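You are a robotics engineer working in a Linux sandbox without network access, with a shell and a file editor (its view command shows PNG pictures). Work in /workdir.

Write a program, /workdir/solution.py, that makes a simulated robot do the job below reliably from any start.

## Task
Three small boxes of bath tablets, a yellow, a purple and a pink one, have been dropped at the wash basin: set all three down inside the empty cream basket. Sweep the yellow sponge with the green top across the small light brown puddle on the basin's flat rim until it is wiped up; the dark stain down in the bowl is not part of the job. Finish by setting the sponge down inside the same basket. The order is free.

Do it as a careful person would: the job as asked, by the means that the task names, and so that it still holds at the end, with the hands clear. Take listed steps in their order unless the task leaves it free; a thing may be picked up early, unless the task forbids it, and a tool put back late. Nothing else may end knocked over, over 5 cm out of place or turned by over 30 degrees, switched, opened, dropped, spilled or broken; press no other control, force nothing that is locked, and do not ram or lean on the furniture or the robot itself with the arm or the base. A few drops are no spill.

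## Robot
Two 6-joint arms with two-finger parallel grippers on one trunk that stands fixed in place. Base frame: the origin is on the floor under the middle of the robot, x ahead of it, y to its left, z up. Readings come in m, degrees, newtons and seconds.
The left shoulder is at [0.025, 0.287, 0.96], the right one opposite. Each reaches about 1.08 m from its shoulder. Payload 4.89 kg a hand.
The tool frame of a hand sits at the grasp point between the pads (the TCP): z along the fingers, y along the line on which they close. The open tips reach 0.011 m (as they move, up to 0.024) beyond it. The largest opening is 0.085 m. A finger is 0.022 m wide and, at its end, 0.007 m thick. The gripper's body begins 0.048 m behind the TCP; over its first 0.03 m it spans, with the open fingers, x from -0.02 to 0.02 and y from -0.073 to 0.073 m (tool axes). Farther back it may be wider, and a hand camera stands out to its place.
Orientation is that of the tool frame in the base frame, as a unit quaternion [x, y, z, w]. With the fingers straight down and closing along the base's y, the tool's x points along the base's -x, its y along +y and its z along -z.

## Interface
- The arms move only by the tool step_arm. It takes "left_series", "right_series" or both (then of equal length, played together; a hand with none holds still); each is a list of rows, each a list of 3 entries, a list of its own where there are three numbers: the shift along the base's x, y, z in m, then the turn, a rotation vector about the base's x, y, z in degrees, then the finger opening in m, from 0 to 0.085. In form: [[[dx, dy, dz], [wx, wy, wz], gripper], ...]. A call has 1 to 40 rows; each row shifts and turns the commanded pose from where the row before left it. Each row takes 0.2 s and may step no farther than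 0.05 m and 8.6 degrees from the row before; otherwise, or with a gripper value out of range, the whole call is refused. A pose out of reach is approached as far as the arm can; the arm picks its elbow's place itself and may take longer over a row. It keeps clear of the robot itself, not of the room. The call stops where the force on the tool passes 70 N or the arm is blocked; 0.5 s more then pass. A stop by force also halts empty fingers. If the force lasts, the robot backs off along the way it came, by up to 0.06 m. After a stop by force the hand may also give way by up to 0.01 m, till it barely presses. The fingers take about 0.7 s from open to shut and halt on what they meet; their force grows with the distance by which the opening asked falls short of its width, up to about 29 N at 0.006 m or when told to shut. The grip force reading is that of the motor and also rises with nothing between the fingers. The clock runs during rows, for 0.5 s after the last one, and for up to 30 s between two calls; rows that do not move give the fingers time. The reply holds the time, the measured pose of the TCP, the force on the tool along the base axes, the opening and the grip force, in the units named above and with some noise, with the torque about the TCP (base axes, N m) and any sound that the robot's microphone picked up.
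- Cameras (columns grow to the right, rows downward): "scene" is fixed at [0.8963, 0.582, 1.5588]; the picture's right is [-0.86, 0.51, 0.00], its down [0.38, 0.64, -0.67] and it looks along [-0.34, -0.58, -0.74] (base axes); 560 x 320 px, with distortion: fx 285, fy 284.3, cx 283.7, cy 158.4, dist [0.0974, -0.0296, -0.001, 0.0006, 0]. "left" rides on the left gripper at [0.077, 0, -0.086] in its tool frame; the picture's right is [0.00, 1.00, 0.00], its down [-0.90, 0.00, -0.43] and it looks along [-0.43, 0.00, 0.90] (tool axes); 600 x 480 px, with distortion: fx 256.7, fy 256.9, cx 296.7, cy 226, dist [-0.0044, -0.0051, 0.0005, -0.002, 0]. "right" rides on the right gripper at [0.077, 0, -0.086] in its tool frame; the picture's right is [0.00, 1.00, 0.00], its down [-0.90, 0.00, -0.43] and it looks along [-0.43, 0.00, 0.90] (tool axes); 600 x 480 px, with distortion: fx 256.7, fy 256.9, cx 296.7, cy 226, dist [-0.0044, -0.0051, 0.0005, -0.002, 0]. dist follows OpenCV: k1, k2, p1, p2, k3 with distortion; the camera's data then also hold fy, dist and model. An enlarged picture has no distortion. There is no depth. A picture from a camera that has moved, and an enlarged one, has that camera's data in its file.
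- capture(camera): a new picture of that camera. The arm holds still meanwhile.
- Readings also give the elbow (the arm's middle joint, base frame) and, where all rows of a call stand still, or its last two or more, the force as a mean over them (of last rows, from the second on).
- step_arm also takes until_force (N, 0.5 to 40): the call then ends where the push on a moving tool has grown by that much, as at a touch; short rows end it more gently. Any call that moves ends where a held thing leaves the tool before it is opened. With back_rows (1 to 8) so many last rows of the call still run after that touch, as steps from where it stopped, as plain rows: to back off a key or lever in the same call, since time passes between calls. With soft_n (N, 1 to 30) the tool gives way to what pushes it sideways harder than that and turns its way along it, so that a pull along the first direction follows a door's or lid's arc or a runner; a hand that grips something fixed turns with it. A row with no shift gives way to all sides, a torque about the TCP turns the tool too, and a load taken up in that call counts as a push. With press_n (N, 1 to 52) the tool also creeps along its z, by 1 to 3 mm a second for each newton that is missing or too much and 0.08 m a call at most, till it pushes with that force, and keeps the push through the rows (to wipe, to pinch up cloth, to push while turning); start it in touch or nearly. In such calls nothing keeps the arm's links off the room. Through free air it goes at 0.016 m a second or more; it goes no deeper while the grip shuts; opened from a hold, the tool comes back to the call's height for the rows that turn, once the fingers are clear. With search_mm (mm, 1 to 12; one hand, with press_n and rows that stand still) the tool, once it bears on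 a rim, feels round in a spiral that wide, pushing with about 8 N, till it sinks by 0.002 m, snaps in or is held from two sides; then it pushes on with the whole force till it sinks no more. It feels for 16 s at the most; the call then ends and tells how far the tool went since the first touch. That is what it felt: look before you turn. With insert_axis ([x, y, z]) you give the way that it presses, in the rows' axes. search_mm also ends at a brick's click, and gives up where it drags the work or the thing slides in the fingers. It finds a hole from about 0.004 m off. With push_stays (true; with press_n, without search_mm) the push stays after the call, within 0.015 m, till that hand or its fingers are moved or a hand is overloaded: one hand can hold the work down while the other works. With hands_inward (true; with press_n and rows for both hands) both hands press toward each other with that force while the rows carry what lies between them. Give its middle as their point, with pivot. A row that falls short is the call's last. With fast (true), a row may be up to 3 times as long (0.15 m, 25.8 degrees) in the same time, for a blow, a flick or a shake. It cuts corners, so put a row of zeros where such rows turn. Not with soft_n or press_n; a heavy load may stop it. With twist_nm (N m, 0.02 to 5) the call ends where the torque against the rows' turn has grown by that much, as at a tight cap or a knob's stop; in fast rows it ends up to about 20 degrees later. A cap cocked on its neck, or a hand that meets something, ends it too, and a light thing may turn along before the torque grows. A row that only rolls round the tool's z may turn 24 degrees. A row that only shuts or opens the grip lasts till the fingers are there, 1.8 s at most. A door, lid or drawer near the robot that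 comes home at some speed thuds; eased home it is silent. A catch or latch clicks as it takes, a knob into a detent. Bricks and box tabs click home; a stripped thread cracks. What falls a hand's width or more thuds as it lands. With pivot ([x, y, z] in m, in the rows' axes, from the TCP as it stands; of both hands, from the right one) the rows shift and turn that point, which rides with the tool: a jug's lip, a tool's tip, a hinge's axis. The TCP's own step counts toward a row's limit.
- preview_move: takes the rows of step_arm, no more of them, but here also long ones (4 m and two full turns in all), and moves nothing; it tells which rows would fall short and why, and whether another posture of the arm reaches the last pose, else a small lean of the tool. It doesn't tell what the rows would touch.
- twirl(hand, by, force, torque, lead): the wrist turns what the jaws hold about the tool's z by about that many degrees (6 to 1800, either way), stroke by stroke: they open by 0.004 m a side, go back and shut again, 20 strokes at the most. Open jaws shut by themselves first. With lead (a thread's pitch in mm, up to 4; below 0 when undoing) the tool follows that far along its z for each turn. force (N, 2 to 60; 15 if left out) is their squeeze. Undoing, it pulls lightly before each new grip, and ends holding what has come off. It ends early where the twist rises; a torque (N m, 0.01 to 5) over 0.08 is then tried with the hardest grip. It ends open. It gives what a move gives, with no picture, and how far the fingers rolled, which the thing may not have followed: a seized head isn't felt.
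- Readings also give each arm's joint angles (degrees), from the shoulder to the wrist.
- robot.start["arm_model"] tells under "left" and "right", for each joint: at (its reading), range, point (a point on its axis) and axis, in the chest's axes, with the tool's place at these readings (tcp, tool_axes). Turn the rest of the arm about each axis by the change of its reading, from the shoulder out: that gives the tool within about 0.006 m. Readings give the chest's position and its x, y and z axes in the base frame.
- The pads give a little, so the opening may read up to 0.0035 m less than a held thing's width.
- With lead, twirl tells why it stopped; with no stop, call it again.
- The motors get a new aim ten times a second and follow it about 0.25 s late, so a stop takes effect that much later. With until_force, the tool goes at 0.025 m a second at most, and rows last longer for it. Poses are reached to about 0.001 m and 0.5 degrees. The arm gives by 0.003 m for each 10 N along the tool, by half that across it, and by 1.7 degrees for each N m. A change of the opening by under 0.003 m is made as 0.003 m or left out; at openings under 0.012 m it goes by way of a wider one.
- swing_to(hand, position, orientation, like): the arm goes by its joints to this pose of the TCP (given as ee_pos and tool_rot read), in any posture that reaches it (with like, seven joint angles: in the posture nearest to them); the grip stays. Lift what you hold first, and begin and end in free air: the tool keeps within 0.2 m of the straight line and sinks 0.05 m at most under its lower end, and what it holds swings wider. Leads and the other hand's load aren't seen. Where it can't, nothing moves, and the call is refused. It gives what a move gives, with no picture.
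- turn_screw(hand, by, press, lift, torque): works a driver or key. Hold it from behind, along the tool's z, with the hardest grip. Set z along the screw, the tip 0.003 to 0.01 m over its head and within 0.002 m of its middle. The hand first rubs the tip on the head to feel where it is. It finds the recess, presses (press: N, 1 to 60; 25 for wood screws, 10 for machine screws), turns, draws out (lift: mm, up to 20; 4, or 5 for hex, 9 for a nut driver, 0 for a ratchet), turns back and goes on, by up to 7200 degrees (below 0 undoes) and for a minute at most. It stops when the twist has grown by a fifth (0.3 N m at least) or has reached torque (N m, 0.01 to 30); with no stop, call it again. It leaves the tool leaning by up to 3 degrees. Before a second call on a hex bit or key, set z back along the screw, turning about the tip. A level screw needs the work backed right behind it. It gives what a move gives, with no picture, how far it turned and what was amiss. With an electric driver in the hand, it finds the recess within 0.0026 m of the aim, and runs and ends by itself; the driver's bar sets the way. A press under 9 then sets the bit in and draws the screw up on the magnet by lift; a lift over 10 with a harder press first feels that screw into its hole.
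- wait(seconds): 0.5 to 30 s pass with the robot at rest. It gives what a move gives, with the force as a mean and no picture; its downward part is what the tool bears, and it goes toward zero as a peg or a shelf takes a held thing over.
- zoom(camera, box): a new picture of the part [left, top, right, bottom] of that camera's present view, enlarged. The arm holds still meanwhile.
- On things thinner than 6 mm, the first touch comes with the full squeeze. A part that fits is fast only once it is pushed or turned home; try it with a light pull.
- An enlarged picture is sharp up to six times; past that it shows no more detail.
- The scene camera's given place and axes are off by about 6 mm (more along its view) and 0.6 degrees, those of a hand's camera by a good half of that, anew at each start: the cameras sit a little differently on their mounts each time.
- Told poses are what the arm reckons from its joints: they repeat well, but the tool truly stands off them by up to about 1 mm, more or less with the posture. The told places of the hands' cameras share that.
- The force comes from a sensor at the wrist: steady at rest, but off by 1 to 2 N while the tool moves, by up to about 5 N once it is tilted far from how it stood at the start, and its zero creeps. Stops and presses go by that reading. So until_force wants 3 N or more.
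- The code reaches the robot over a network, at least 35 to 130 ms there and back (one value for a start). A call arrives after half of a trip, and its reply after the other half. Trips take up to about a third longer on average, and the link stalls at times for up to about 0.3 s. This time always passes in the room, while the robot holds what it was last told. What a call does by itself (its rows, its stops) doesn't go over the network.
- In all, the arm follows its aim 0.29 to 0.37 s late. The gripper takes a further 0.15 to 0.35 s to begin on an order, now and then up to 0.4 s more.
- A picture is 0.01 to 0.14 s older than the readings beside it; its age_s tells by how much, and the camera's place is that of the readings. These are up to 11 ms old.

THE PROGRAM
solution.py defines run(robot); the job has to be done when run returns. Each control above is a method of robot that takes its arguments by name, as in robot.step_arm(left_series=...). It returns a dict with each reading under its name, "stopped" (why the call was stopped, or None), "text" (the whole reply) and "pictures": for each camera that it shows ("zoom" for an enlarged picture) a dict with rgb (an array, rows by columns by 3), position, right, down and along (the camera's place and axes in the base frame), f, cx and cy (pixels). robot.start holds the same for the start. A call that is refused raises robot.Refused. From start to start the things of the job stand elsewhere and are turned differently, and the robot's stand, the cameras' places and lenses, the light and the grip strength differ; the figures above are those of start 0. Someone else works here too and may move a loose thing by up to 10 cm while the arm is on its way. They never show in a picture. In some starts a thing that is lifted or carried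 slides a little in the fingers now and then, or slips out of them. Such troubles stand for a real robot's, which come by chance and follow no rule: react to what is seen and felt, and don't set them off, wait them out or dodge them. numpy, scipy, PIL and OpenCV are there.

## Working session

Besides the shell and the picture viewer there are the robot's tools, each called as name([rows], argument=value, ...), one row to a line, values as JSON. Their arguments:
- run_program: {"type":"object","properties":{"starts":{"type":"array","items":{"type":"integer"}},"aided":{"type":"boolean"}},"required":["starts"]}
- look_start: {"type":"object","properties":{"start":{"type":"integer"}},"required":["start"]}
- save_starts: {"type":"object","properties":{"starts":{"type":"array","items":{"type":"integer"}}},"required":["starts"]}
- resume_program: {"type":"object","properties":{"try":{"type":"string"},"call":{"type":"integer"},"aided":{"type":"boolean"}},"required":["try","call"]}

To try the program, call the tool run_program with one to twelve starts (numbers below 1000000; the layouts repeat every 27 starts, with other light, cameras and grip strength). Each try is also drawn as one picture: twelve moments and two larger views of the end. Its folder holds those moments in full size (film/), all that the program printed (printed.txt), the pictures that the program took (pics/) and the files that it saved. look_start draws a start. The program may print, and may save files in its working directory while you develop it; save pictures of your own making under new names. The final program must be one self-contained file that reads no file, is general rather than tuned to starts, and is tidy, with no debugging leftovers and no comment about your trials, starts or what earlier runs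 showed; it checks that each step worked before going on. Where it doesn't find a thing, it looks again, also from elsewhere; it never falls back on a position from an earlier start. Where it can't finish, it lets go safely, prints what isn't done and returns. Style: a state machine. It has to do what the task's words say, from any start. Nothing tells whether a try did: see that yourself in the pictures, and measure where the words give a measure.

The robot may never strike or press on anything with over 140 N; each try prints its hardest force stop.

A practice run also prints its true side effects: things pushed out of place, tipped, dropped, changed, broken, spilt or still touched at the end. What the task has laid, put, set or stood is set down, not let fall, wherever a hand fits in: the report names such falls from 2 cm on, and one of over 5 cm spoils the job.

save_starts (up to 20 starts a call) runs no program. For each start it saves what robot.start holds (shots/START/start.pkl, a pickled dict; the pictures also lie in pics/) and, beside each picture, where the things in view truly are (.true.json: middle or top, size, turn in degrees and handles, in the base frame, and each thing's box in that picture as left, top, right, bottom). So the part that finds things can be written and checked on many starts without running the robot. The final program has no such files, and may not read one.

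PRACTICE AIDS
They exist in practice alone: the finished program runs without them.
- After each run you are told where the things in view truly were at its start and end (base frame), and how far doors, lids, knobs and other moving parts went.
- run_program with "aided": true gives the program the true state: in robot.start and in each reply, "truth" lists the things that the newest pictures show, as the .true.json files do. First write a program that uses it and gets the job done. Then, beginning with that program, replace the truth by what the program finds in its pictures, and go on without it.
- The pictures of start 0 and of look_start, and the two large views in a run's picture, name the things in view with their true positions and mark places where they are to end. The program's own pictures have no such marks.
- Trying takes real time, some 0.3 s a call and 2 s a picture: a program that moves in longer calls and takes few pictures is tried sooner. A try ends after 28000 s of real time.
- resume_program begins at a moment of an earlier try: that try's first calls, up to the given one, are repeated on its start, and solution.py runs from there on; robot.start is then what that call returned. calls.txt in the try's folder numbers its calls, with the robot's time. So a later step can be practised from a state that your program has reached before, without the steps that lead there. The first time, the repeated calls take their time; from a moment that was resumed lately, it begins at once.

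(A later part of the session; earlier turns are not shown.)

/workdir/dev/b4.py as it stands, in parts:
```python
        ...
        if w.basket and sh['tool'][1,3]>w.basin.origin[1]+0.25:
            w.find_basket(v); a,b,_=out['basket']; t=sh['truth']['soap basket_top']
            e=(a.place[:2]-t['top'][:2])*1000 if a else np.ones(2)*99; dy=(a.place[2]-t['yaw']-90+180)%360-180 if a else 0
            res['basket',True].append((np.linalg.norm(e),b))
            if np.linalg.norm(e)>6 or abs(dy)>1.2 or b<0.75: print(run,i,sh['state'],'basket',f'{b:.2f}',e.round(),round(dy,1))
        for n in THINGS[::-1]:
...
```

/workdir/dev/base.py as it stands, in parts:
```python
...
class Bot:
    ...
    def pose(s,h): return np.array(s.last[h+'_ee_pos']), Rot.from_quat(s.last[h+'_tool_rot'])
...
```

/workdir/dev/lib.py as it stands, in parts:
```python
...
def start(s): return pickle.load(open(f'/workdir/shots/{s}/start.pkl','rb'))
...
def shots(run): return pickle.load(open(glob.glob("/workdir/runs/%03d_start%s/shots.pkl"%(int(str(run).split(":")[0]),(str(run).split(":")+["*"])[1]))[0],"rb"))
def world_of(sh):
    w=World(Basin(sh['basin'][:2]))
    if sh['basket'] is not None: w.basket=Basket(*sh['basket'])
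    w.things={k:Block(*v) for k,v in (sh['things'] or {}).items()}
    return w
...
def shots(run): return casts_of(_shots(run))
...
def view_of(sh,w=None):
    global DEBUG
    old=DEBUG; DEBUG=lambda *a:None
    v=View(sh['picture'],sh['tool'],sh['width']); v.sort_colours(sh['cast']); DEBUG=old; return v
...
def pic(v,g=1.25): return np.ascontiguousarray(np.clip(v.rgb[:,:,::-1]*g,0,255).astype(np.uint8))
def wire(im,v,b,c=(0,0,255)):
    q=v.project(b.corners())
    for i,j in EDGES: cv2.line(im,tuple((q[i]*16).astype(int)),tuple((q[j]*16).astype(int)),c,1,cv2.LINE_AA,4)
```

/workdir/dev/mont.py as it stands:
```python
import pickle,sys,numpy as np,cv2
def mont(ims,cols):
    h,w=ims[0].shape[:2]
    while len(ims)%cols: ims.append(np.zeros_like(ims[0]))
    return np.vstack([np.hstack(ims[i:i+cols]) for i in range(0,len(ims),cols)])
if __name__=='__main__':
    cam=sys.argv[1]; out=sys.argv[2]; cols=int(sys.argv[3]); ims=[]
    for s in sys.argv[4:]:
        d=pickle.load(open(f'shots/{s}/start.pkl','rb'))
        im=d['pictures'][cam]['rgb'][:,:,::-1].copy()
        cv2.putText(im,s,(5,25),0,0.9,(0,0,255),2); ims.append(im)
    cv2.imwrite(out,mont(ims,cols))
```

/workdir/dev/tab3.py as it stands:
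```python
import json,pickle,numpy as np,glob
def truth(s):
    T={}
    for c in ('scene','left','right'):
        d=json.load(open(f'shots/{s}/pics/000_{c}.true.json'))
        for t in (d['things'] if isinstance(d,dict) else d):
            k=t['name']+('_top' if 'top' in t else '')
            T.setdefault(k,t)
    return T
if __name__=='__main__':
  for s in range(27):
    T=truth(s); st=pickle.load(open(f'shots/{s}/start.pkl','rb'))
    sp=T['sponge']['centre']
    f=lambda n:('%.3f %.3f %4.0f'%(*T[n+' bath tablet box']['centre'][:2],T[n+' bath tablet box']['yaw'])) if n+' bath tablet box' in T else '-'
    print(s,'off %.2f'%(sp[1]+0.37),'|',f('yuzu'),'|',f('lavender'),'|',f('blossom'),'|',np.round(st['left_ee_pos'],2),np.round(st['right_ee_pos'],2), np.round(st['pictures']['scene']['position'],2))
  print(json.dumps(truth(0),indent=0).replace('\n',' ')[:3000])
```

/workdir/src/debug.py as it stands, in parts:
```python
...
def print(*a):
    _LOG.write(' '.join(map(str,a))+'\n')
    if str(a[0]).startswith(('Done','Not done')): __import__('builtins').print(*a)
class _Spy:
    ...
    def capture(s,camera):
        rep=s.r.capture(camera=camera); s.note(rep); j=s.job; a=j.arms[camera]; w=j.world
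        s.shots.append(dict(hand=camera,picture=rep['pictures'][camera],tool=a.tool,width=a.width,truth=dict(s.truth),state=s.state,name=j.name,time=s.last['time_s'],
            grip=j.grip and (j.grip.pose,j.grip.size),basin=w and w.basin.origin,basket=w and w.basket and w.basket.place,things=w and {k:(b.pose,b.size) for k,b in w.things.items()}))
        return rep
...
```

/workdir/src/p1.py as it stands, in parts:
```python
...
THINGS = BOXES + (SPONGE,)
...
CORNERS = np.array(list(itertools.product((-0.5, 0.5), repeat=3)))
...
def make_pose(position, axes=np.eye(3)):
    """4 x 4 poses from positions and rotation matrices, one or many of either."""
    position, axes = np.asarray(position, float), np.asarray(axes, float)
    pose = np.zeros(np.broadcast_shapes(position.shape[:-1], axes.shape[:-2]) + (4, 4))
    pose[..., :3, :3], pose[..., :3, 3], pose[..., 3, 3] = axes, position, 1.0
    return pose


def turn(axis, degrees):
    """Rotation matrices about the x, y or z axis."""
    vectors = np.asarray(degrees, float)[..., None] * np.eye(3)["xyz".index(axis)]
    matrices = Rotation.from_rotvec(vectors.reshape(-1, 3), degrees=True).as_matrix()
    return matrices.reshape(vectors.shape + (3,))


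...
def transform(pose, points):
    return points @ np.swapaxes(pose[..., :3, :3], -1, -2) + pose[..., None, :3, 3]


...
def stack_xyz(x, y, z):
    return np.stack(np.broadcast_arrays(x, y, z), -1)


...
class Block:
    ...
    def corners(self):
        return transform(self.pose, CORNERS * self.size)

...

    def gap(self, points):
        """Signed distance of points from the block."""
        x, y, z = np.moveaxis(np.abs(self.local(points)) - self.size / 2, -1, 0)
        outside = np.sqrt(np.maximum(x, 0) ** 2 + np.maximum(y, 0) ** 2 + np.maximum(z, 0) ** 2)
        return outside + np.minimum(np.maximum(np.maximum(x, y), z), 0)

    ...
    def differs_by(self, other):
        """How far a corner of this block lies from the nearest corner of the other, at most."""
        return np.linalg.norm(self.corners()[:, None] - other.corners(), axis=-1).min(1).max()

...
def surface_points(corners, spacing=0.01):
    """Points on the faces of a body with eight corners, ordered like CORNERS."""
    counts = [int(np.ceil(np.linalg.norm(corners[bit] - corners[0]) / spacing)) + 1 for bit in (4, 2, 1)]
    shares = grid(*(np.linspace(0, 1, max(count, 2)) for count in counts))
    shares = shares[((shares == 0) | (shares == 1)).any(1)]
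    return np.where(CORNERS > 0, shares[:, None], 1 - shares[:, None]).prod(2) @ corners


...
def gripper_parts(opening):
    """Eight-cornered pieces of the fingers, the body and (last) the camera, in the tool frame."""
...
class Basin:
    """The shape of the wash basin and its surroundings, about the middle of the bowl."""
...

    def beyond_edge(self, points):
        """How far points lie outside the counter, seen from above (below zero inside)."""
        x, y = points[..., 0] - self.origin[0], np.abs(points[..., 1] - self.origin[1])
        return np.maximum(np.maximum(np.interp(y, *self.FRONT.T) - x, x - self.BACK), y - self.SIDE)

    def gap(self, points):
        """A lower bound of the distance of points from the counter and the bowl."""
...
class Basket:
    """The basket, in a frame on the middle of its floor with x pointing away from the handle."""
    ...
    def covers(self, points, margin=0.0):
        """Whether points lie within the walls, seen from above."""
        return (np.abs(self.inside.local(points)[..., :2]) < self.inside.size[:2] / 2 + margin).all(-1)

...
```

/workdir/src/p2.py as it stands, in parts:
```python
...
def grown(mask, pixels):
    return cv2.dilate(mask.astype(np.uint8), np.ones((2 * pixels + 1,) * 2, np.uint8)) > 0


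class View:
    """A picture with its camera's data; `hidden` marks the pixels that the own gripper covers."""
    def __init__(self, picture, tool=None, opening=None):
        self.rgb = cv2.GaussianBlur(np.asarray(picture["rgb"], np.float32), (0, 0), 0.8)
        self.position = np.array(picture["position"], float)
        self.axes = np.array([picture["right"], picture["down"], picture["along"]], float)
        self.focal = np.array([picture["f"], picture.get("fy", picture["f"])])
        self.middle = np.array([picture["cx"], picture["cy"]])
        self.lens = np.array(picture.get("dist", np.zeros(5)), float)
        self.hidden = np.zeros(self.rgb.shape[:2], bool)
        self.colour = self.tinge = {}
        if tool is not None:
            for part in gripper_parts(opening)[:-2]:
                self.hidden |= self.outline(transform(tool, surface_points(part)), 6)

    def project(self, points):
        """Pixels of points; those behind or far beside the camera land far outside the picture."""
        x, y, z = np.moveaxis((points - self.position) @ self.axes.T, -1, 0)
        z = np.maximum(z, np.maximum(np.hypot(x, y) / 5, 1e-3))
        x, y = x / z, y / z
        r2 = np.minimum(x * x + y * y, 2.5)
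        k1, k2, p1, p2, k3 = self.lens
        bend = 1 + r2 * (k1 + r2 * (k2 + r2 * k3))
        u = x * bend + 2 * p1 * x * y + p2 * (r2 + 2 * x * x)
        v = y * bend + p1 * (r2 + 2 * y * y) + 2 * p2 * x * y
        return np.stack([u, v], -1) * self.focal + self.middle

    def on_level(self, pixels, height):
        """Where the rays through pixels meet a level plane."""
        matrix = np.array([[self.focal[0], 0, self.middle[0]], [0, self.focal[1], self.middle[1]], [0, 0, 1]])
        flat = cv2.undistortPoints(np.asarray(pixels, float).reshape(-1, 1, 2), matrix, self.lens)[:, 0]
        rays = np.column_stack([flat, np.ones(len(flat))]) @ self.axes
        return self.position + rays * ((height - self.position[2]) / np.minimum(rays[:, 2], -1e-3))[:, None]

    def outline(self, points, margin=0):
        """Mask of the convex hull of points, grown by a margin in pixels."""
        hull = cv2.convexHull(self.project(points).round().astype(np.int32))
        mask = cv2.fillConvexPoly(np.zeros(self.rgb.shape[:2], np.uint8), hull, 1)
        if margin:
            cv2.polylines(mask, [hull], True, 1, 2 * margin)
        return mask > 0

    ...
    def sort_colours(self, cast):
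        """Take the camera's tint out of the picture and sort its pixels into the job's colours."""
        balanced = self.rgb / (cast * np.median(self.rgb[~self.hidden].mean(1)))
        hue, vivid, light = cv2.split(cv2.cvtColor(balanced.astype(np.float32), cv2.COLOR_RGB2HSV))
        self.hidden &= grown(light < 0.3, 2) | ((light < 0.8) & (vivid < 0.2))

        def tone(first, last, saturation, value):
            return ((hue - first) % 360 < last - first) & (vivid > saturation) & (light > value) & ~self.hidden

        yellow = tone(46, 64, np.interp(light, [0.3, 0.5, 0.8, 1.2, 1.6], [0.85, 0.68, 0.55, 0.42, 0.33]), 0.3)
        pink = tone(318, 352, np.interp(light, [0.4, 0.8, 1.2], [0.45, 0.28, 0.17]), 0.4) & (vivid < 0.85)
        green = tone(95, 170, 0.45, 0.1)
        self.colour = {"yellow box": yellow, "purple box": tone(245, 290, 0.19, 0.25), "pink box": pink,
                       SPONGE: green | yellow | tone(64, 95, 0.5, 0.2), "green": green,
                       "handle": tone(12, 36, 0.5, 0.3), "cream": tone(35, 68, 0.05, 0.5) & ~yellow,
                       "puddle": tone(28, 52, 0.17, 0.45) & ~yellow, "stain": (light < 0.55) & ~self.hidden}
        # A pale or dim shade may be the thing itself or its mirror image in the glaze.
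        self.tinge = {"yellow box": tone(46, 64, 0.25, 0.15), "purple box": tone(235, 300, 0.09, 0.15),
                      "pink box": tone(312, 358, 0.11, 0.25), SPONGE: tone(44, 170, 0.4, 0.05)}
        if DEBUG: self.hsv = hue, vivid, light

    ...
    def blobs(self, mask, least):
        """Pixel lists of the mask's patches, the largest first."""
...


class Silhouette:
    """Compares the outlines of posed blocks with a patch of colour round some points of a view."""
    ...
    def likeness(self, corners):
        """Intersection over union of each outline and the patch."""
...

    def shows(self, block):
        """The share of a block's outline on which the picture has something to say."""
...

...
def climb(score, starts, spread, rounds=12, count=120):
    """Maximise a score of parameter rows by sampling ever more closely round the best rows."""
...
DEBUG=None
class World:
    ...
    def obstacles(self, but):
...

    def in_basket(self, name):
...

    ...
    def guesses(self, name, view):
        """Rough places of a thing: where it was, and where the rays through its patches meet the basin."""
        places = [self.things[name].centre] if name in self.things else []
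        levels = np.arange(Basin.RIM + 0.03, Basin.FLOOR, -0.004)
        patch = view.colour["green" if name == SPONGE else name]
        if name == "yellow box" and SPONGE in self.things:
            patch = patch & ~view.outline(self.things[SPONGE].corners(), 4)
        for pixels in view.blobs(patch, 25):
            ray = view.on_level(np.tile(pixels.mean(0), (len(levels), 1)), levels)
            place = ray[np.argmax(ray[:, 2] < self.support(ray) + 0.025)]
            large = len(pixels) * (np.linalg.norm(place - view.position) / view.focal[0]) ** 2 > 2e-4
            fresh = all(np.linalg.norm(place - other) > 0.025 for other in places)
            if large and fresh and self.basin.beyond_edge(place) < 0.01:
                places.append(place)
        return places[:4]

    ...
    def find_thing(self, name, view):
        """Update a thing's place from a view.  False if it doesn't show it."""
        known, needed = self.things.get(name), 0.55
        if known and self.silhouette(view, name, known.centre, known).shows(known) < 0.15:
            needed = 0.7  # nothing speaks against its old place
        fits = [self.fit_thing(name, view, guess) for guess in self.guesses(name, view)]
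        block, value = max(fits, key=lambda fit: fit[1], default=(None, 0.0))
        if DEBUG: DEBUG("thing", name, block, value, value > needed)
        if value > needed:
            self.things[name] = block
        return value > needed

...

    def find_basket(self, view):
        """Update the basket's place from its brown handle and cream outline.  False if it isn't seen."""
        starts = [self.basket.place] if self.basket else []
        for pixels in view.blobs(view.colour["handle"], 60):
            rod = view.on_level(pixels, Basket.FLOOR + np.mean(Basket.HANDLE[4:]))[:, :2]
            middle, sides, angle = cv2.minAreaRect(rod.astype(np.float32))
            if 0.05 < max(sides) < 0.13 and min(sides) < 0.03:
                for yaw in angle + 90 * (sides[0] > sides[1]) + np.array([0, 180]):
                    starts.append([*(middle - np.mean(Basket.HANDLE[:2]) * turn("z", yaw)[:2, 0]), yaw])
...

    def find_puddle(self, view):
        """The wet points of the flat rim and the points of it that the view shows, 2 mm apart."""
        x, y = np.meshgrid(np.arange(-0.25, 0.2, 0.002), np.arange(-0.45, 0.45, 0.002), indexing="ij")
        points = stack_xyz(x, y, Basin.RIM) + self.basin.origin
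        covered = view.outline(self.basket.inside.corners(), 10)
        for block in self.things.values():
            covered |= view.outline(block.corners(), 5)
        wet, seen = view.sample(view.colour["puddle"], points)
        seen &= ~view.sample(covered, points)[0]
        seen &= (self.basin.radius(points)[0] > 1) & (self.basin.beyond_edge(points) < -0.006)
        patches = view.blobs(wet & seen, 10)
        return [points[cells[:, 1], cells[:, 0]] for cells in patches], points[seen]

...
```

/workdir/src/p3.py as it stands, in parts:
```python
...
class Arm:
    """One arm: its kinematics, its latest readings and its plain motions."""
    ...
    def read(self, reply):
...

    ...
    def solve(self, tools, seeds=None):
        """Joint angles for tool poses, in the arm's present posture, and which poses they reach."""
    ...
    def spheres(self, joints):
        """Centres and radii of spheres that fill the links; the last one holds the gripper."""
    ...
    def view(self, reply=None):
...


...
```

View /workdir/dev/m1.png

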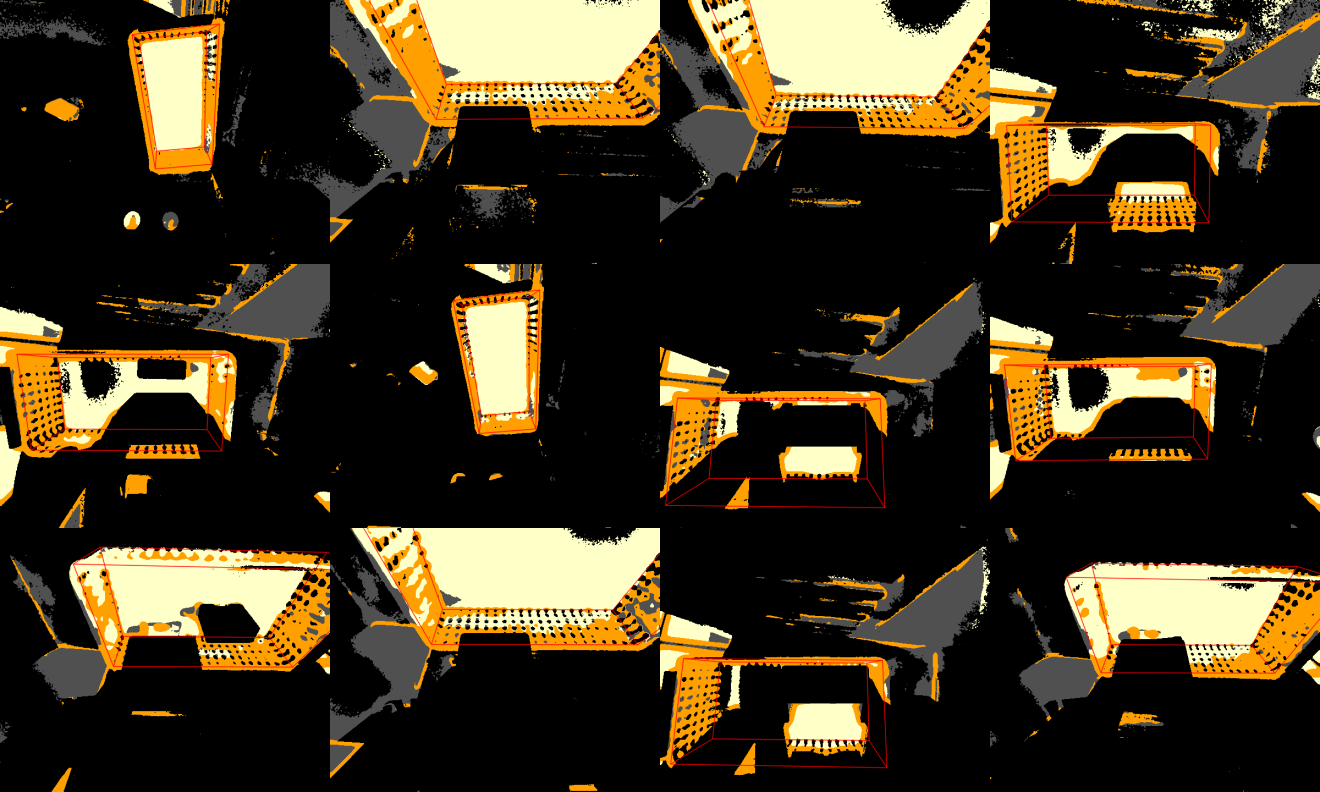

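```bash
cd /workdir && python - <<'EOF'
p=open('src/p2.py').read()
def sub(a,b,new):
    global p
    i=p.index(a); j=p.index(b,i); p=p[:i]+new+p[j:]
p=p.replace('''        green = tone(95, 170, 0.45, 0.1)
''','''        green = tone(95, 170, 0.45, 0.1)
        shade = np.log(light + 0.1)
        rough = cv2.GaussianBlur(np.abs(shade - cv2.GaussianBlur(shade, (0, 0), 3)), (0, 0), 4) > 0.045
''')
p=p.replace('''"cream": tone(35, 68, 0.05, 0.5) & ~yellow,''','''"cream": tone(30, 70, 0.05, np.where(rough, 0.4, 0.95)),''')
p=p.replace('''SPONGE: tone(44, 170, 0.4, 0.05)}''','''SPONGE: tone(44, 170, 0.4, 0.05), "cream": light > 1.5}''')
sub("        self.hidden = np.zeros(","    def project",'''        self.hidden, self.pads = np.zeros((2,) + self.rgb.shape[:2], bool)
        self.colour = self.tinge = {}
        for part in gripper_parts(opening)[:-2] if opening is not None else ():
            mask = self.outline(transform(tool, surface_points(part)), 6)
            self.hidden |= mask
            self.pads |= mask & (part[:, 2].max() > -0.01)

''')
p=p.replace("self.hidden &= grown(light < 0.3, 2) | ((light < 0.8) & (vivid < 0.2))","self.hidden &= grown(light < 0.3, 2) | ((vivid < 0.2) & (self.pads | (light < 0.7)))")
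sub("    def find_basket(","    def find_puddle(",'''    def fit_basket(self, view, start):
        """The basket that explains the cream and the brown near a start best, and how well."""
        model = Basket(0, 0, 0)
        body = model.inside.corners() + CORNERS * [0.016, 0.016, 0] - model.pose[:3, 3]
        handle = model.walls[-1].corners() - model.pose[:3, 3]
        rows, columns = np.indices(view.hidden.shape)
        below = view.on_level(np.dstack([columns, rows]), Basin.RIM)
        unknown = view.hidden | view.colour["handle"] | (self.basin.before_front(below) > 0).reshape(rows.shape)
        for name in THINGS:
            unknown |= grown(view.colour[name], 2)
        near = Basket(*start).pose
        cream = Silhouette(view, view.colour["cream"] & ~unknown, unknown | view.tinge["cream"],
                           transform(near, body + CORNERS * [0.05, 0.05, 0]), 160)
        brown = Silhouette(view, view.colour["handle"], view.hidden, transform(near, handle + CORNERS * 0.04))
        weight = 0.15 * min(brown.shows(Basket(*start).walls[-1]), 1)

        def score(places):
            poses = make_pose(stack_xyz(places[:, 0], places[:, 1], Basket.FLOOR), turn("z", places[:, 2]))
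            return (1 - weight) * cream.likeness(transform(poses, body)) + weight * brown.likeness(transform(poses, handle))

        place, value = climb(score, np.array([start], float), [0.006, 0.006, 2.5], count=80)
        if DEBUG: DEBUG("basket", "", Basket(*place), value, None)
        return Basket(*place), value

    def find_basket(self, view):
        """Update the basket's place from its brown handle and cream outline.  False if it isn't seen."""
        starts = [self.basket.place] if self.basket else []
        for pixels in view.blobs(view.colour["handle"], 60):
            rod = view.on_level(pixels, Basket.FLOOR + np.mean(Basket.HANDLE[4:]))[:, :2]
            middle, sides, angle = cv2.minAreaRect(rod.astype(np.float32))
            if 0.05 < max(sides) < 0.13 and min(sides) < 0.03:
                for yaw in angle + 90 * (sides[0] > sides[1]) + np.array([0, 180]):
                    starts.append([*(middle - np.mean(Basket.HANDLE[:2]) * turn("z", yaw)[:2, 0]), yaw])
        starts = [start for start in starts if self.basin.beyond_edge(np.array(start)) < 0]
        basket, value = max((self.fit_basket(view, start) for start in starts), key=lambda fit: fit[1], default=(None, 0))
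        if value > 0.7:
            self.basket = basket
        return value > 0.7

    def basket_stays(self, view):
        """Whether a close view shows the basket where it was last found."""
        basket, value = self.fit_basket(view, self.basket.place)
        return value > 0.65 and basket.inside.differs_by(self.basket.inside) < 0.012

''')
p=p.replace('''            if large and fresh and self.basin.beyond_edge(place) < 0.01:''','''            strayed = self.in_basket(name) and not self.basket.covers(place)
            if large and fresh and not strayed and self.basin.beyond_edge(place) < 0.01:''')
p=p.replace("needed = 0.7  # nothing","needed = 0.8  # nothing")
open('src/p2.py','w').write(p)
p=open('src/p1.py').read()
sub("    def beyond_edge(","    def gap(self, points):\n        \"\"\"A lower",'''    def before_front(self, points):
        """How far points lie before the counter's front edge (below zero behind it)."""
        return np.interp(np.abs(points[..., 1] - self.origin[1]), *self.FRONT.T) - points[..., 0] + self.origin[0]

    def beyond_edge(self, points):
        """How far points lie outside the counter, seen from above (below zero inside)."""
        x, y = points[..., 0] - self.origin[0], np.abs(points[..., 1] - self.origin[1])
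        return np.maximum(np.maximum(self.before_front(points), x - self.BACK), y - self.SIDE)

''')
open('src/p1.py','w').write(p)
b=open('dev/b4.py').read()
b=b.replace("w.find_basket(v); a,b,_=out['basket']","a,b=w.fit_basket(v,w.basket.place)").replace("if np.linalg.norm(e)>6 or abs(dy)>1.2 or b<0.75: print(run,i,sh['state'],'basket',f'{b:.2f}',e.round(),round(dy,1))","if np.linalg.norm(e)>6 or abs(dy)>1.2 or b<0.75: print(run,i,sh['state'],'basket',f'{b:.2f}',e.round(),round(dy,1),'diff',round(a.inside.differs_by(w.basket.inside)*1000))")
open('dev/b4.py','w').write(b)
EOF
(python dev/b4.py 10 12:1 12:4 > /tmp/o1 2>&1 & python dev/b4.py 12:6 12:9 > /tmp/o2 2>&1; wait; cat /tmp/o1 /tmp/o2)
```

```text
10 4 APPROACH thing yellow box 0.97 True err [-9. -4.  0.] [0.06  0.022 0.06 ] 
10 5 GRASP thing yellow box 0.97 True err [-10.  -5.   0.] [0.06  0.022 0.06 ] 
10 12 APPROACH thing yellow box 0.97 True err [  5.  10. -13.] [0.06  0.06  0.022] 
10 73 GRASP held sponge 0.90 True err [-1.  0. -6.] [0.094 0.064 0.032] adj [  0.426  -2.719 -15.758] 10 prior err [-1.86   3.112  9.305]
12:1 1 SURVEY thing yellow box 0.96 True err [-8. -2.  0.] [0.06  0.022 0.06 ] 
12:1 12 SET_DOWN basket 0.92 [-2.  2.] 1.3 diff 3
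12:1 17 CARRY held purple box 0.92 True err [-1.  2. -2.] [0.022 0.06  0.06 ] adj [-1.525  8.187  4.019] 15 prior err [ 0.521 -5.83  -5.966]
12:1 19 CARRY held purple box 0.92 True err [-1.  1.  3.] [0.022 0.06  0.06 ] adj [-0.736  6.124  5.67 ] 13 prior err [ 0.062 -4.656 -3.154]
12:1 32 SET_DOWN basket 0.87 [-1.  4.] 2.5 diff 11
12:1 44 GRASP held sponge 0.91 True err [-2.  2. -7.] [0.094 0.064 0.032] adj [ -0.762  -1.102 -15.916] 6 prior err [-1.585  2.894  8.597]
12:1 45 CARRY basket 0.82 [1. 5.] 1.3 diff 8
12:1 46 SET_DOWN basket 0.86 [1. 5.] 1.6 diff 3
12:4 0 SURVEY thing pink box 0.98 True err [-1. -8.  0.] [0.06  0.022 0.06 ] 
12:4 11 CARRY basket 0.97 [ 3. 24.] -2.0 diff 30
12:4 14 CARRY basket 0.97 [ 3. 21.] 0.8 diff 23
12:4 34 GRASP thing pink box 0.61 True err [-23. -10.   0.] [0.06  0.022 0.06 ] 
12:4 36 CARRY basket 0.97 [4. 6.] 1.5 diff 9
12:4 39 CARRY basket 0.97 [6. 6.] 0.6 diff 7
12:4 47 RECOVER thing pink box 0.97 True err [-1. -8.  0.] [0.06  0.022 0.06 ] 
12:4 58 SET_DOWN basket 0.93 [-4. -5.] -0.0 diff 4
12:4 74 SET_DOWN basket 0.93 [-5. -4.] -0.3 diff 5
('thing', False) 178 err p50/90/max [ 4.9  7.4 25.3] val p2/10/50 [0.741 0.889 0.963]
('thing', True) 81 err p50/90/max [3.7 6.1 7.5] val p2/10/50 [0.819 0.906 0.95 ]
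('held', True) 43 err p50/90/max [3.2 6.2 7.9] val p2/10/50 [0.865 0.916 0.963]
('basket', True) 36 err p50/90/max [ 3.1  6.6 24.4] val p2/10/50 [0.847 0.894 0.93 ]
('held', False) 9 err p50/90/max [2.7 3.6 4.7] val p2/10/50 [0.972 0.975 0.98 ]
12:6 18 CARRY held purple box 0.92 True err [-0.  4. -4.] [0.022 0.06  0.06 ] adj [-2.682 10.18   4.45 ] 16 prior err [ 2.227 -5.891 -8.381]
12:6 20 CARRY held purple box 0.94 True err [-1.  4. -0.] [0.022 0.06  0.06 ] adj [-1.232  6.582  2.446] 13 prior err [ 0.167 -2.666 -2.54 ]
12:6 29 APPROACH thing pink box 0.00 False err [0. 0. 0.] None 
12:6 29 APPROACH thing purple box 0.65 True err [ 2. -1. -9.] [0.022 0.06  0.06 ] 
12:6 35 CARRY thing purple box 0.80 True err [ 2. -1. -9.] [0.022 0.06  0.06 ] 
12:6 41 CARRY basket 0.92 [-2.  7.] 0.1 diff 5
12:6 42 SET_DOWN basket 0.90 [-1.  7.] 0.5 diff 7
12:6 55 INSPECT thing sponge 0.95 True err [-0. 10.  0.] [0.094 0.064 0.032] 
12:9 9 APPROACH thing pink box 0.83 True err [ 12.  16. -19.] [0.06  0.06  0.022] 
12:9 11 GRASP thing pink box 0.89 True err [ 12.  16. -19.] [0.06  0.06  0.022] 
12:9 15 CARRY basket 0.97 [-3.  4.] 1.2 diff 7
12:9 48 CARRY basket 0.94 [-4.  7.] -0.3 diff 10
12:9 49 SET_DOWN basket 0.92 [-4.  6.] 0.5 diff 4
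12:9 49 SET_DOWN thing pink box 0.90 True err [-4.  9. -1.] [0.06  0.022 0.06 ] 
12:9 69 SET_DOWN held sponge 0.69 True err [ 2.  2. -1.] [0.094 0.064 0.032] adj [ 1.275  0.381 -0.474] 0 prior err [ 1.215  1.583 -0.464]
12:9 80 GRASP held sponge 0.91 True err [-3. -3. -4.] [0.094 0.064 0.032] adj [ -1.045  -1.708 -13.762] 7 prior err [-1.567 -1.185  9.271]
('thing', False) 106 err p50/90/max [ 2.7  6.5 27.7] val p2/10/50 [0.78  0.873 0.962]
('thing', True) 43 err p50/90/max [2.9 4.5 9.7] val p2/10/50 [0.832 0.908 0.952]
('held', True) 39 err p50/90/max [3.2 5.3 6.8] val p2/10/50 [0.854 0.932 0.956]
('basket', True) 25 err p50/90/max [2.5 7.1 7.7] val p2/10/50 [0.895 0.905 0.909]
('held', False) 13 err p50/90/max [3.  3.6 3.8] val p2/10/50 [0.943 0.948 0.955]
```

```bash
cd /workdir && cut -c1-190 runs/012_start9/log.txt | grep -n -B6 -A3 "closed on nothing" | head -40; cut -c1-190 runs/012_start9/log.txt | grep -B14 -A3 -m1 "in its way"
```

```text
17-[42s cpu 6] CHOOSE yellow box 
18-[42s cpu 6] PLAN yellow box 
19-[42s cpu 6] APPROACH yellow box left room 10 lean 30 w 0.06 camup True
20-   #7 thing yellow box 0.96 [0.711 0.035 0.67 ] thin-elev 0 err [ 1 -1 -3]
21-[45s cpu 6] GRASP yellow box 
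22-   #8 thing yellow box 0.91 [0.711 0.035 0.67 ] thin-elev 0 err [ 1 -1 -3]
23:grasp, yellow box: the fingers closed on nothing
24-[52s cpu 7] RECOVER yellow box 
25-[57s cpu 7] CHOOSE yellow box 
26-[57s cpu 7] PLAN purple box 
   .. right t 357.3 [0.7095, -0.4444, 0.8224] F [-5.0, -1.0, 6.1] w 0.0432 g 6.8 
   .. right t 363.6 [0.7117, -0.4601, 0.8222] F [-5.1, -0.7, 5.8] w 0.0432 g 6.6 
   #54 held sponge 0.96 [ 0.712 -0.47   0.861] thin-elev 90 err [0 3 2] g 5.0 w 0.0429 adj [-0.  0.  1.] 0
[366s cpu 26] CARRY sponge 
   #55 held sponge 0.96 [ 0.712 -0.216  0.744] thin-elev 90 err [2 2 3] g 5.1 w 0.0429 adj [ 0. -0.  0.] 0
[372s cpu 27] CARRY sponge 
   #56 held sponge 0.96 [ 0.712 -0.215  0.744] thin-elev 90 err [2 2 2] g 5.3 w 0.0429 adj [0. 0. 0.] 0
[375s cpu 27] CARRY sponge 
   #57 held sponge 0.95 [ 0.711 -0.215  0.744] thin-elev 90 err [2 1 3] g 5.2 w 0.0429 adj [-0.  0.  0.] 0
[378s cpu 28] CARRY sponge 
   #58 held sponge 0.96 [ 0.71  -0.215  0.742] thin-elev 90 err [2 1 1] g 5.4 w 0.0429 adj [-1.  0.  1.] 0
[382s cpu 29] SET_DOWN sponge [ 0.711 -0.215  0.659] uv [-0.11  -0.464] lean 39 w 0.0429
   .. right t 386.4 [0.7178, -0.2202, 0.7139] F [-1.0, 0.0, -0.8] w 0.0429 g 5.5 the right wrist leant on something, up to 68 N / hardest press of base, trunk or arm so far: 61 N / stops so 
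   #59 held sponge 0.97 [ 0.709 -0.22   0.693] thin-elev 88 err [2 1 1] g 5.5 w 0.0429 adj [-0.  0.  0.] 0
set_down, sponge: something is in its way
[386s cpu 29] RECOVER sponge 
   #60 held sponge 0.97 [ 0.709 -0.22   0.752] thin-elev 88 err [3 1 1] g 5.1 w 0.0429 adj [ 0.  0. -0.] 0
[388s cpu 29] CARRY sponge 
```

```bash
cd /workdir && grep -n "leant" runs/012_start*/log.txt | cut -c1-260; cat runs/012_start9/printed.txt | head; head -c 2500 runs/012_start9/calls.txt | tail -c 1300; python - <<'EOF'
exec(open('/workdir/dev/lib.py').read())
S=shots('12:9')
for i in (7,8,9,59): sh=S[i]; print(i,sh['width'],sh['tool'][:3].round(3).tolist(), sh['truth']['yuzu bath tablet box'])
class R: start=start(9)
a=Arm(R,'right'); sh=S[59]; w=world_of(sh); j,ok=a.solve(sh['tool'][None]); print(np.degrees(j),ok,w.basin.origin)
c,r=a.spheres(j); g=w.basin.gap(c[0])-r
for k in range(19,len(r)): print(k,c[0,k],r[k],round(g[k]*1000), min((round((b.gap(c[0,k])-r[k])*1000),n) for n,b in enumerate(w.obstacles('sponge'))))
EOF
```

```text
runs/012_start9/log.txt:152:   .. right t 386.4 [0.7178, -0.2202, 0.7139] F [-1.0, 0.0, -0.8] w 0.0429 g 5.5 the right wrist leant on something, up to 68 N / hardest press of base, trunk or arm so far: 61 N / stops so far: 1 / stopped in row 15 (right hand): t
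runs/012_start9/log.txt:160:   .. right t 396.5 [0.7178, -0.2202, 0.7152] F [-0.7, -0.4, -0.9] w 0.0429 g 5.2 the right wrist leant on something, up to 86 N / hardest press of base, trunk or arm so far: 86 N / stops so far: 2 / stopped in row 15 (right hand): 
runs/012_start9/log.txt:168:   .. right t 406.2 [0.7169, -0.2225, 0.7147] F [-1.1, 0.1, -0.9] w 0.0429 g 5.3 the right wrist leant on something, up to 61 N / hardest press of base, trunk or arm so far: 86 N / stops so far: 3 / stopped in row 15 (right hand): t
runs/012_start9/log.txt:179:   .. right t 419.2 [0.7217, -0.2118, 0.7096] F [-2.0, -0.2, -0.4] w 0.0429 g 5.4 the right wrist leant on something, up to 28 N / hardest press of base, trunk or arm so far: 86 N / stops so far: 4 / stopped in row 14 (right hand): 
runs/012_start9/log.txt:187:   .. right t 429.1 [0.7212, -0.2127, 0.6956] F [-2.1, -0.3, -0.2] w 0.0429 g 4.4 the right wrist leant on something, up to 25 N / hardest press of base, trunk or arm so far: 86 N / stops so far: 5 / stopped in row 15 (right hand): 
Not done: the purple box is not set down in the basket.
1.7 s capture
66 168.8 s step_arm
67 168.9 s capture
68 176.0 s step_arm
69 176.1 s capture
70 176.5 s capture
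71 182.1 s step_arm
72 191.1 s step_arm
73 193.6 s step_arm
74 197.0 s step_arm
75 199.7 s step_arm
76 199.8 s capture
77 204.6 s step_arm
78 204.7 s capture
79 207.4 s step_arm
80 209.9 s step_arm
81 210.0 s capture
82 212.8 s step_arm
83 218.9 s step_arm
84 221.4 s step_arm
85 221.5 s capture
86 223.1 s step_arm
87 226.8 s step_arm
88 229.2 s step_arm
89 231.5 s step_arm
90 234.1 s step_arm
91 234.2 s capture
92 236.8 s step_arm
93 242.4 s step_arm
94 242.4 s capture
95 244.7 s step_arm
96 245.0 s capture
97 249.3 s step_arm
98 249.4 s capture
99 252.3 s step_arm
100 254.8 s step_arm
101 254.9 s capture
102 258.2 s step_arm
103 258.3 s capture
104 260.3 s step_arm
105 264.0 s step_arm
106 267.0 s step_arm
107 269.3 s step_arm
108 271.9 s step_arm
109 271.9 s capture
110 277.2 s step_arm
111 277.3 s capture
112 279.0 s step_arm
113 279.1 s capture
114 283.4 s step_arm
115 283.5 s capture
116 286.7 s step_arm
117 289.2 s step_arm
118 289.3 s capture
119 298.6 s step_arm
120 305.3 s step_arm
121 307.1 s step_arm
122 307.1 s capture
123 308.9 s step_arm
124 312.7 s step_arm
125 315.5 s step_arm
126 317.8 s step_arm
127 320.3 s step_arm
128 320.4 s capture
129 325.6 s step_7 0.0853 [[-0.867, 0.003, -0.499, 0.714], [0.005, 1.0, -0.003, 0.036], [0.499, -0.005, -0.867, 0.777]] {'name': 'yuzu bath tablet box', 'centre': [0.71, 0.036, 0.673], 'corners': [[0.72, 0.007, 0.65], [0.72, 0.065, 0.656], [0.7, 0.065, 0.644], [0.699, 0.007, 0.644]], 'top_z': 0.702}
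8 0.0853 [[-0.863, 0.003, -0.506, 0.714], [0.005, 1.0, -0.003, 0.035], [0.506, -0.005, -0.863, 0.692]] {'name': 'yuzu bath tablet box', 'centre': [0.71, 0.036, 0.673], 'corners': [[0.72, 0.007, 0.65], [0.72, 0.065, 0.656], [0.7, 0.065, 0.644], [0.699, 0.007, 0.644]], 'top_z': 0.702}
9 0.0848 [[-0.143, -0.986, 0.081, 0.688], [-0.855, 0.165, 0.491, -0.131], [-0.498, 0.002, -0.867, 0.78]] {'name': 'yuzu bath tablet box', 'centre': [0.71, 0.036, 0.673], 'corners': [[0.72, 0.006, 0.644], [0.72, 0.065, 0.644], [0.7, 0.065, 0.644], [0.7, 0.007, 0.644]], 'top_z': 0.703}
59 0.0429 [[-0.794, -0.005, -0.608, 0.718], [-0.006, 1.0, -0.0, -0.22], [0.608, 0.004, -0.794, 0.714]] {'name': 'yuzu bath tablet box', 'centre': [0.824, 0.303, 0.824], 'corners': [[0.854, 0.295, 0.795], [0.852, 0.315, 0.795], [0.794, 0.31, 0.801], [0.796, 0.29, 0.795]], 'top_z': 0.853}
[[ 4.66  65.332 50.47  78.445 87.184  3.327]] [ True] [ 0.776 -0.115  0.   ]
19 [ 0.798 -0.376  0.967] 0.045 132 (40, 3)
20 [ 0.796 -0.346  0.967] 0.045 132 (62, 4)
21 [ 0.793 -0.316  0.967] 0.045 132 (77, 4)
22 [ 0.791 -0.286  0.967] 0.045 132 (98, 4)
23 [ 0.788 -0.257  0.967] 0.045 149 (119, 6)
24 [ 0.786 -0.227  0.967] 0.045 178 (116, 6)
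25 [ 0.77  -0.228  0.979] 0.045 181 (133, 6)
26 [ 0.802 -0.225  0.955] 0.045 170 (100, 6)
27 [ 0.833 -0.223  0.93 ] 0.045 125 (68, 6)
28 [ 0.865 -0.22   0.906] 0.045 77 (37, 6)
29 [ 0.877 -0.22   0.922] 0.041 91 (29, 6)
30 [ 0.864 -0.22   0.905] 0.041 82 (41, 6)
31 [ 0.852 -0.22   0.889] 0.041 94 (54, 6)
32 [ 0.839 -0.22   0.872] 0.041 107 (67, 6)
33 [ 0.826 -0.22   0.855] 0.041 120 (79, 6)
34 [ 0.813 -0.22   0.839] 0.041 132 (92, 6)
35 [ 0.8   -0.22   0.822] 0.041 138 (105, 6)
36 [ 0.788 -0.22   0.805] 0.041 121 (118, 6)
37 [ 0.754 -0.22   0.762] 0.1 19 (58, 12)
```

```bash
cd /workdir && ls runs/012_start9/film; sed -n 152p runs/012_start9/log.txt | cut -c200-; grep -n "38[0-9]\.[0-9] s" runs/012_start9/calls.txt; python - <<'EOF'
exec(open('/workdir/dev/lib.py').read())
S=shots('12:9'); out=[]
for i in (0,1,52):
    sh=S[i]; w=world_of(S[5]); v=view_of(sh); im=pic(v)
    for k in (4,5,6): wire(im,v,w.basin.fittings[k])
    out.append(im)
st=start(9); v=View(st['pictures']['scene']); im=pic(v)
for k in (4,5,6): wire(im,v,w.basin.fittings[k])
out.append(cv2.resize(im,(600,343))); out[-1]=np.vstack([out[-1],np.zeros((137,600,3),np.uint8)])
cv2.imwrite('/workdir/dev/m1.png',mont(out,2))
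for k,t in S[60]['truth'].items(): print(k,t.get('centre') or t.get('top'),t.get('size'))
EOF
```

```text
00_0s.png
01_28s.png
02_45s.png
03_80s.png
04_111s.png
05_140s.png
06_176s.png
07_232s.png
08_287s.png
09_364s.png
10_432s.png
11_513s.png
stopped in row 15 (right hand): the arm was blocked (hand on something outside); t
153:153 380.2 s step_arm
154:154 380.3 s capture
155:155 381.9 s step_arm
156:156 386.4 s step_arm
157:157 386.5 s capture
158:158 388.4 s step_arm
159:159 388.5 s capture
yuzu bath tablet box [0.824, 0.303, 0.824] None
soap basket_top [0.775, 0.255, 0.793] [0.11, 0.24]
lavender bath tablet box [0.778, -0.058, 0.654] None
blossom bath tablet box [0.828, 0.262, 0.824] None
sponge [0.706, -0.221, 0.751] None
hand towel [0.623, -0.571, 1.028] None
toothbrush [0.913, -0.435, 0.875] [0.01, 0.017, 0.155]
soap basket [0.771, 0.254, 0.833] [0.135, 0.278, 0.086]
rinsing cup [0.795, -0.555, 0.833] [0.074, 0.07, 0.085]
white toothbrush stand [0.85, -0.472, 0.812] [0.03, 0.03, 0.045]
toothpaste tube [0.875, -0.518, 0.867] [0.05, 0.034, 0.155]
lip balm stick [0.99, 0.2, 0.824] [0.017, 0.017, 0.068]
mirror heater switch [1.003, 0.128, 1.179] None
soap bar [0.968, 0.15, 0.802] [0.075, 0.05, 0.024]
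mirror light switch [1.003, 0.128, 1.214] None
flat tray [0.602, 0.587, 1.043] [0.31, 0.15, 0.062]
drain knob [1.037, -0.1, 0.878] None
pop-up plug [0.872, -0.121, 0.652] None
clear toothbrush stand [0.915, -0.418, 0.82] [0.056, 0.03, 0.06]
right vanity door [0.69, -0.434, 0.424] None
tissue box [0.601, 0.582, 1.038] [0.235, 0.11, 0.042]
basin tap [1.031, -0.375, 0.917] None
tall toothbrush stand [0.945, -0.545, 0.825] [0.03, 0.03, 0.07]
```

View /workdir/dev/m1.png

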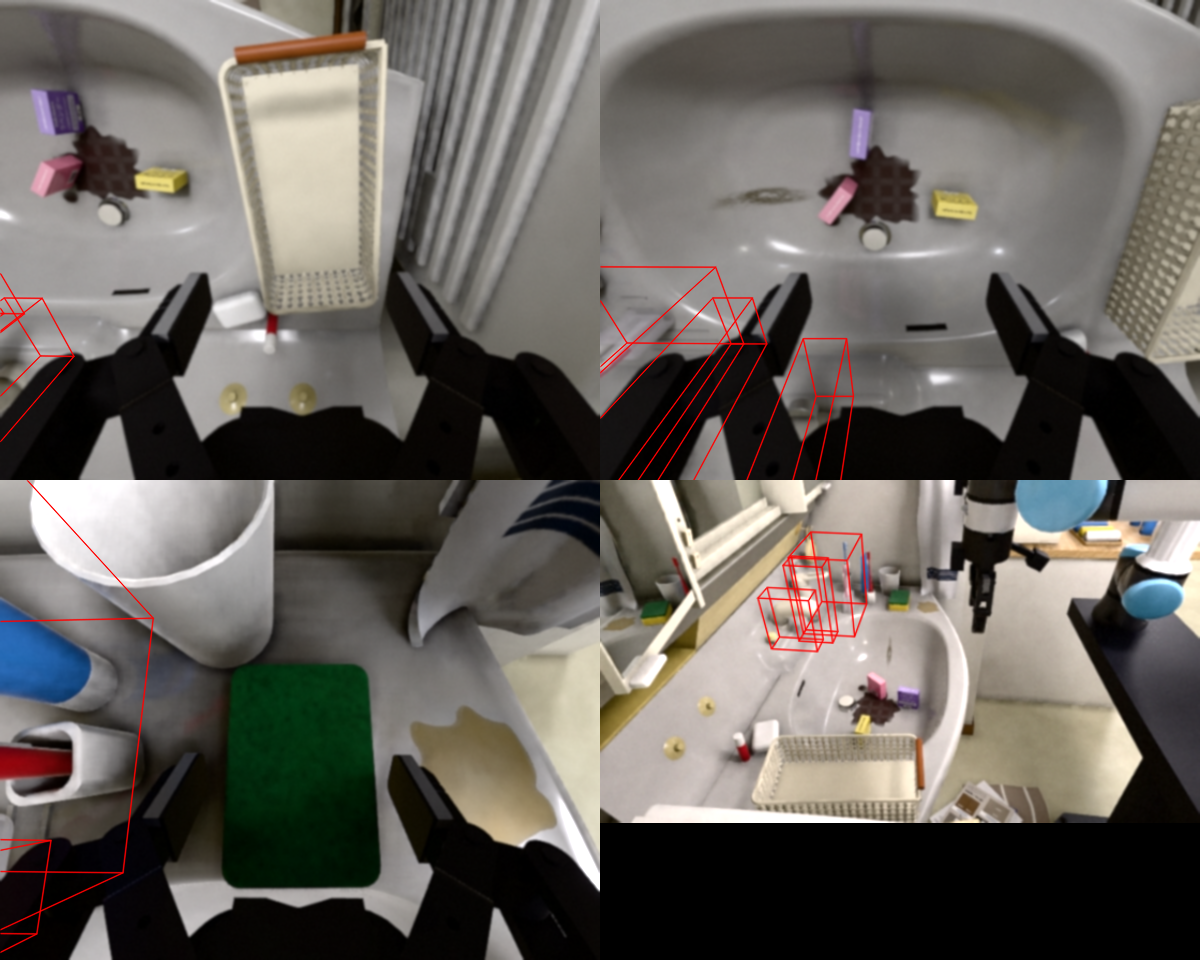

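```bash
cd /workdir && cp solution.py /tmp/sol_prev.py && cat > solution.py <<'EOF'
def run(robot):
    print({k:v for k,v in robot.start.items() if 'right' in k})
    robot.capture(camera='scene')
    robot.zoom(camera='scene',box=[120,20,340,180])
    robot.capture(camera='left')
EOF
python - <<'EOF'
import cv2
a=cv2.imread('/workdir/runs/012_start9/film/10_432s.png'); print(a.shape); cv2.imwrite('/workdir/dev/m2.png',a)
EOF
```

```text
(400, 640, 3)
```

resume_program(try="012_start9", call=156, aided=true)

```text
start 9: the program ran to its end; ended at 387 s after 3 calls; force stops 0; side effects: sponge is still touched; picture: runs/013_start9/film.png
truly, at the start (base frame, m): yuzu bath tablet box middle [0.796, 0.008, 0.673], turned -97.0 degrees; soap basket top [0.775, 0.255, 0.793], turned -84.0 degrees; lavender bath tablet box middle [0.689, -0.13, 0.673], turned 170.0 degrees; blossom bath tablet box middle [0.789, -0.173, 0.673], turned -40.0 degrees; sponge middle [0.75, -0.47, 0.806]; hand towel middle [0.623, -0.571, 1.028], its own corners [[0.677, -0.541, 0.791], [0.555, -0.566, 0.771], [0.555, -0.575, 0.836], [0.686, -0.583, 0.842]], 5% lying open; toothbrush middle [0.851, -0.476, 0.885], turned 10.0 degrees; soap basket middle [0.771, 0.254, 0.833], turned -84.0 degrees; rinsing cup middle [0.795, -0.555, 0.833], turned -90.0 degrees; white toothbrush stand middle [0.85, -0.472, 0.812], turned -80.0 degrees; toothbrush middle [0.911, -0.405, 0.875], turned -90.0 degrees; toothpaste tube middle [0.875, -0.518, 0.867], turned -100.0 degrees; toothbrush middle [0.913, -0.435, 0.875], turned -30.0 degrees
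truly, at the end (base frame, m): yuzu bath tablet box middle [0.824, 0.303, 0.824]; soap basket top [0.775, 0.255, 0.793], turned -84.0 degrees; lavender bath tablet box middle [0.778, -0.058, 0.654]; blossom bath tablet box middle [0.828, 0.262, 0.824]; sponge middle [0.707, -0.221, 0.692]; pop-up plug middle [0.872, -0.121, 0.652], slid to 0.012 (shut 0.0, open 0.012); clear toothbrush stand middle [0.915, -0.418, 0.82], turned -90.0 degrees; white toothbrush stand middle [0.85, -0.472, 0.812], turned -80.0 degrees; toothbrush middle [0.911, -0.405, 0.875], turned -90.0 degrees; toothbrush middle [0.913, -0.435, 0.875], turned -30.0 degrees; toothbrush middle [0.851, -0.476, 0.885], turned 10.0 degrees; soap basket middle [0.771, 0.254, 0.833], turned -84.0 degrees; rinsing cup middle [0.795, -0.555, 0.833], turned -90.0 degrees; toothpaste tube middle [0.875, -0.518, 0.867], turned -100.0 degrees; drain knob middle [1.037, -0.1, 0.878], slid to -0.0 (shut 0.0, open 0.024); basin tap middle [1.031, -0.375, 0.917], turned to -0.0 degrees (shut 0.0, open 28.0)
truly, parts that move: mirror heater switch turns from -10 (shut) to 10 (open) degrees: -10 at the start, -10 to -10 on the way, -10 at the end; mirror light switch turns from -10 (shut) to 10 (open) degrees: -10 at the start, -10 to -10 on the way, -10 at the end; drain knob slides from 0 (shut) to 24 (open) mm: -0 at the start, -0 to -0 on the way, -0 at the end; pop-up plug slides from 0 (shut) to 12 (open) mm: 12 at the start, 12 to 12 on the way, 12 at the end; small vanity drawer slides from 0 (shut) to 336 (open) mm: 0 at the start, 0 to 0 on the way, 0 at the end; right vanity door turns from 0 (shut) to 86 (open) degrees: 0 at the start, 0 to 0 on the way, 0 at the end; basin tap turns from 0 (shut) to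 28 (open) degrees: -0 at the start, -0 to -0 on the way, -0 at the end; left mirror door turns from 0 (shut) to 100 (open) degrees: 12.6 at the start, 12.6 to 12.6 on the way, 12.6 at the end
{'right_ee_pos': [0.7179, -0.2204, 0.7138], 'right_tool_rot': [-0.003, 0.947, 0.0, -0.321], 'right_contact_force': [-1.0, 0.0, -0.8], 'right_ft_torque': [0.02, -0.07, -0.03], 'right_opening': 0.0429, 'right_grasp_force': 5.2, 'right_joint angles': [4.6, 65.3, 0.0, 50.5, 78.4, 87.2, 3.3], 'right_elbow': [0.445, -0.3821, 1.1369], "right joints allow a turn about the tool's z of": [170.0, -170.0], 'the right wrist leant on something, up to 68 N': '', 'stopped in row 15 (right hand)': 'the arm was blocked (hand on something outside); the commanded pose is now the measured one'}
```

```bash
cd /workdir && ls runs/013_start9/pics | tail; python - <<'EOF'
exec(open('/workdir/dev/lib.py').read())
fs=sorted(glob.glob('/workdir/runs/013_start9/pics/*.png')); z=[f for f in fs if 'zoom' in f][-1]; l=[f for f in fs if 'left' in f][-1]
a=cv2.imread(z); b=cv2.imread('/workdir/dev/m2.png'); print(a.shape)
h=max(a.shape[0],b.shape[0]); pad=lambda x:np.vstack([x,np.zeros((h-x.shape[0],x.shape[1],3),np.uint8)])
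cv2.imwrite('/workdir/dev/m1.png',np.hstack([pad(a),pad(b)]))
EOF
```

```text
193_scene.json
193_scene.png
194_zoom.json
194_zoom.png
195_left.json
195_left.png
(318, 560, 3)
```

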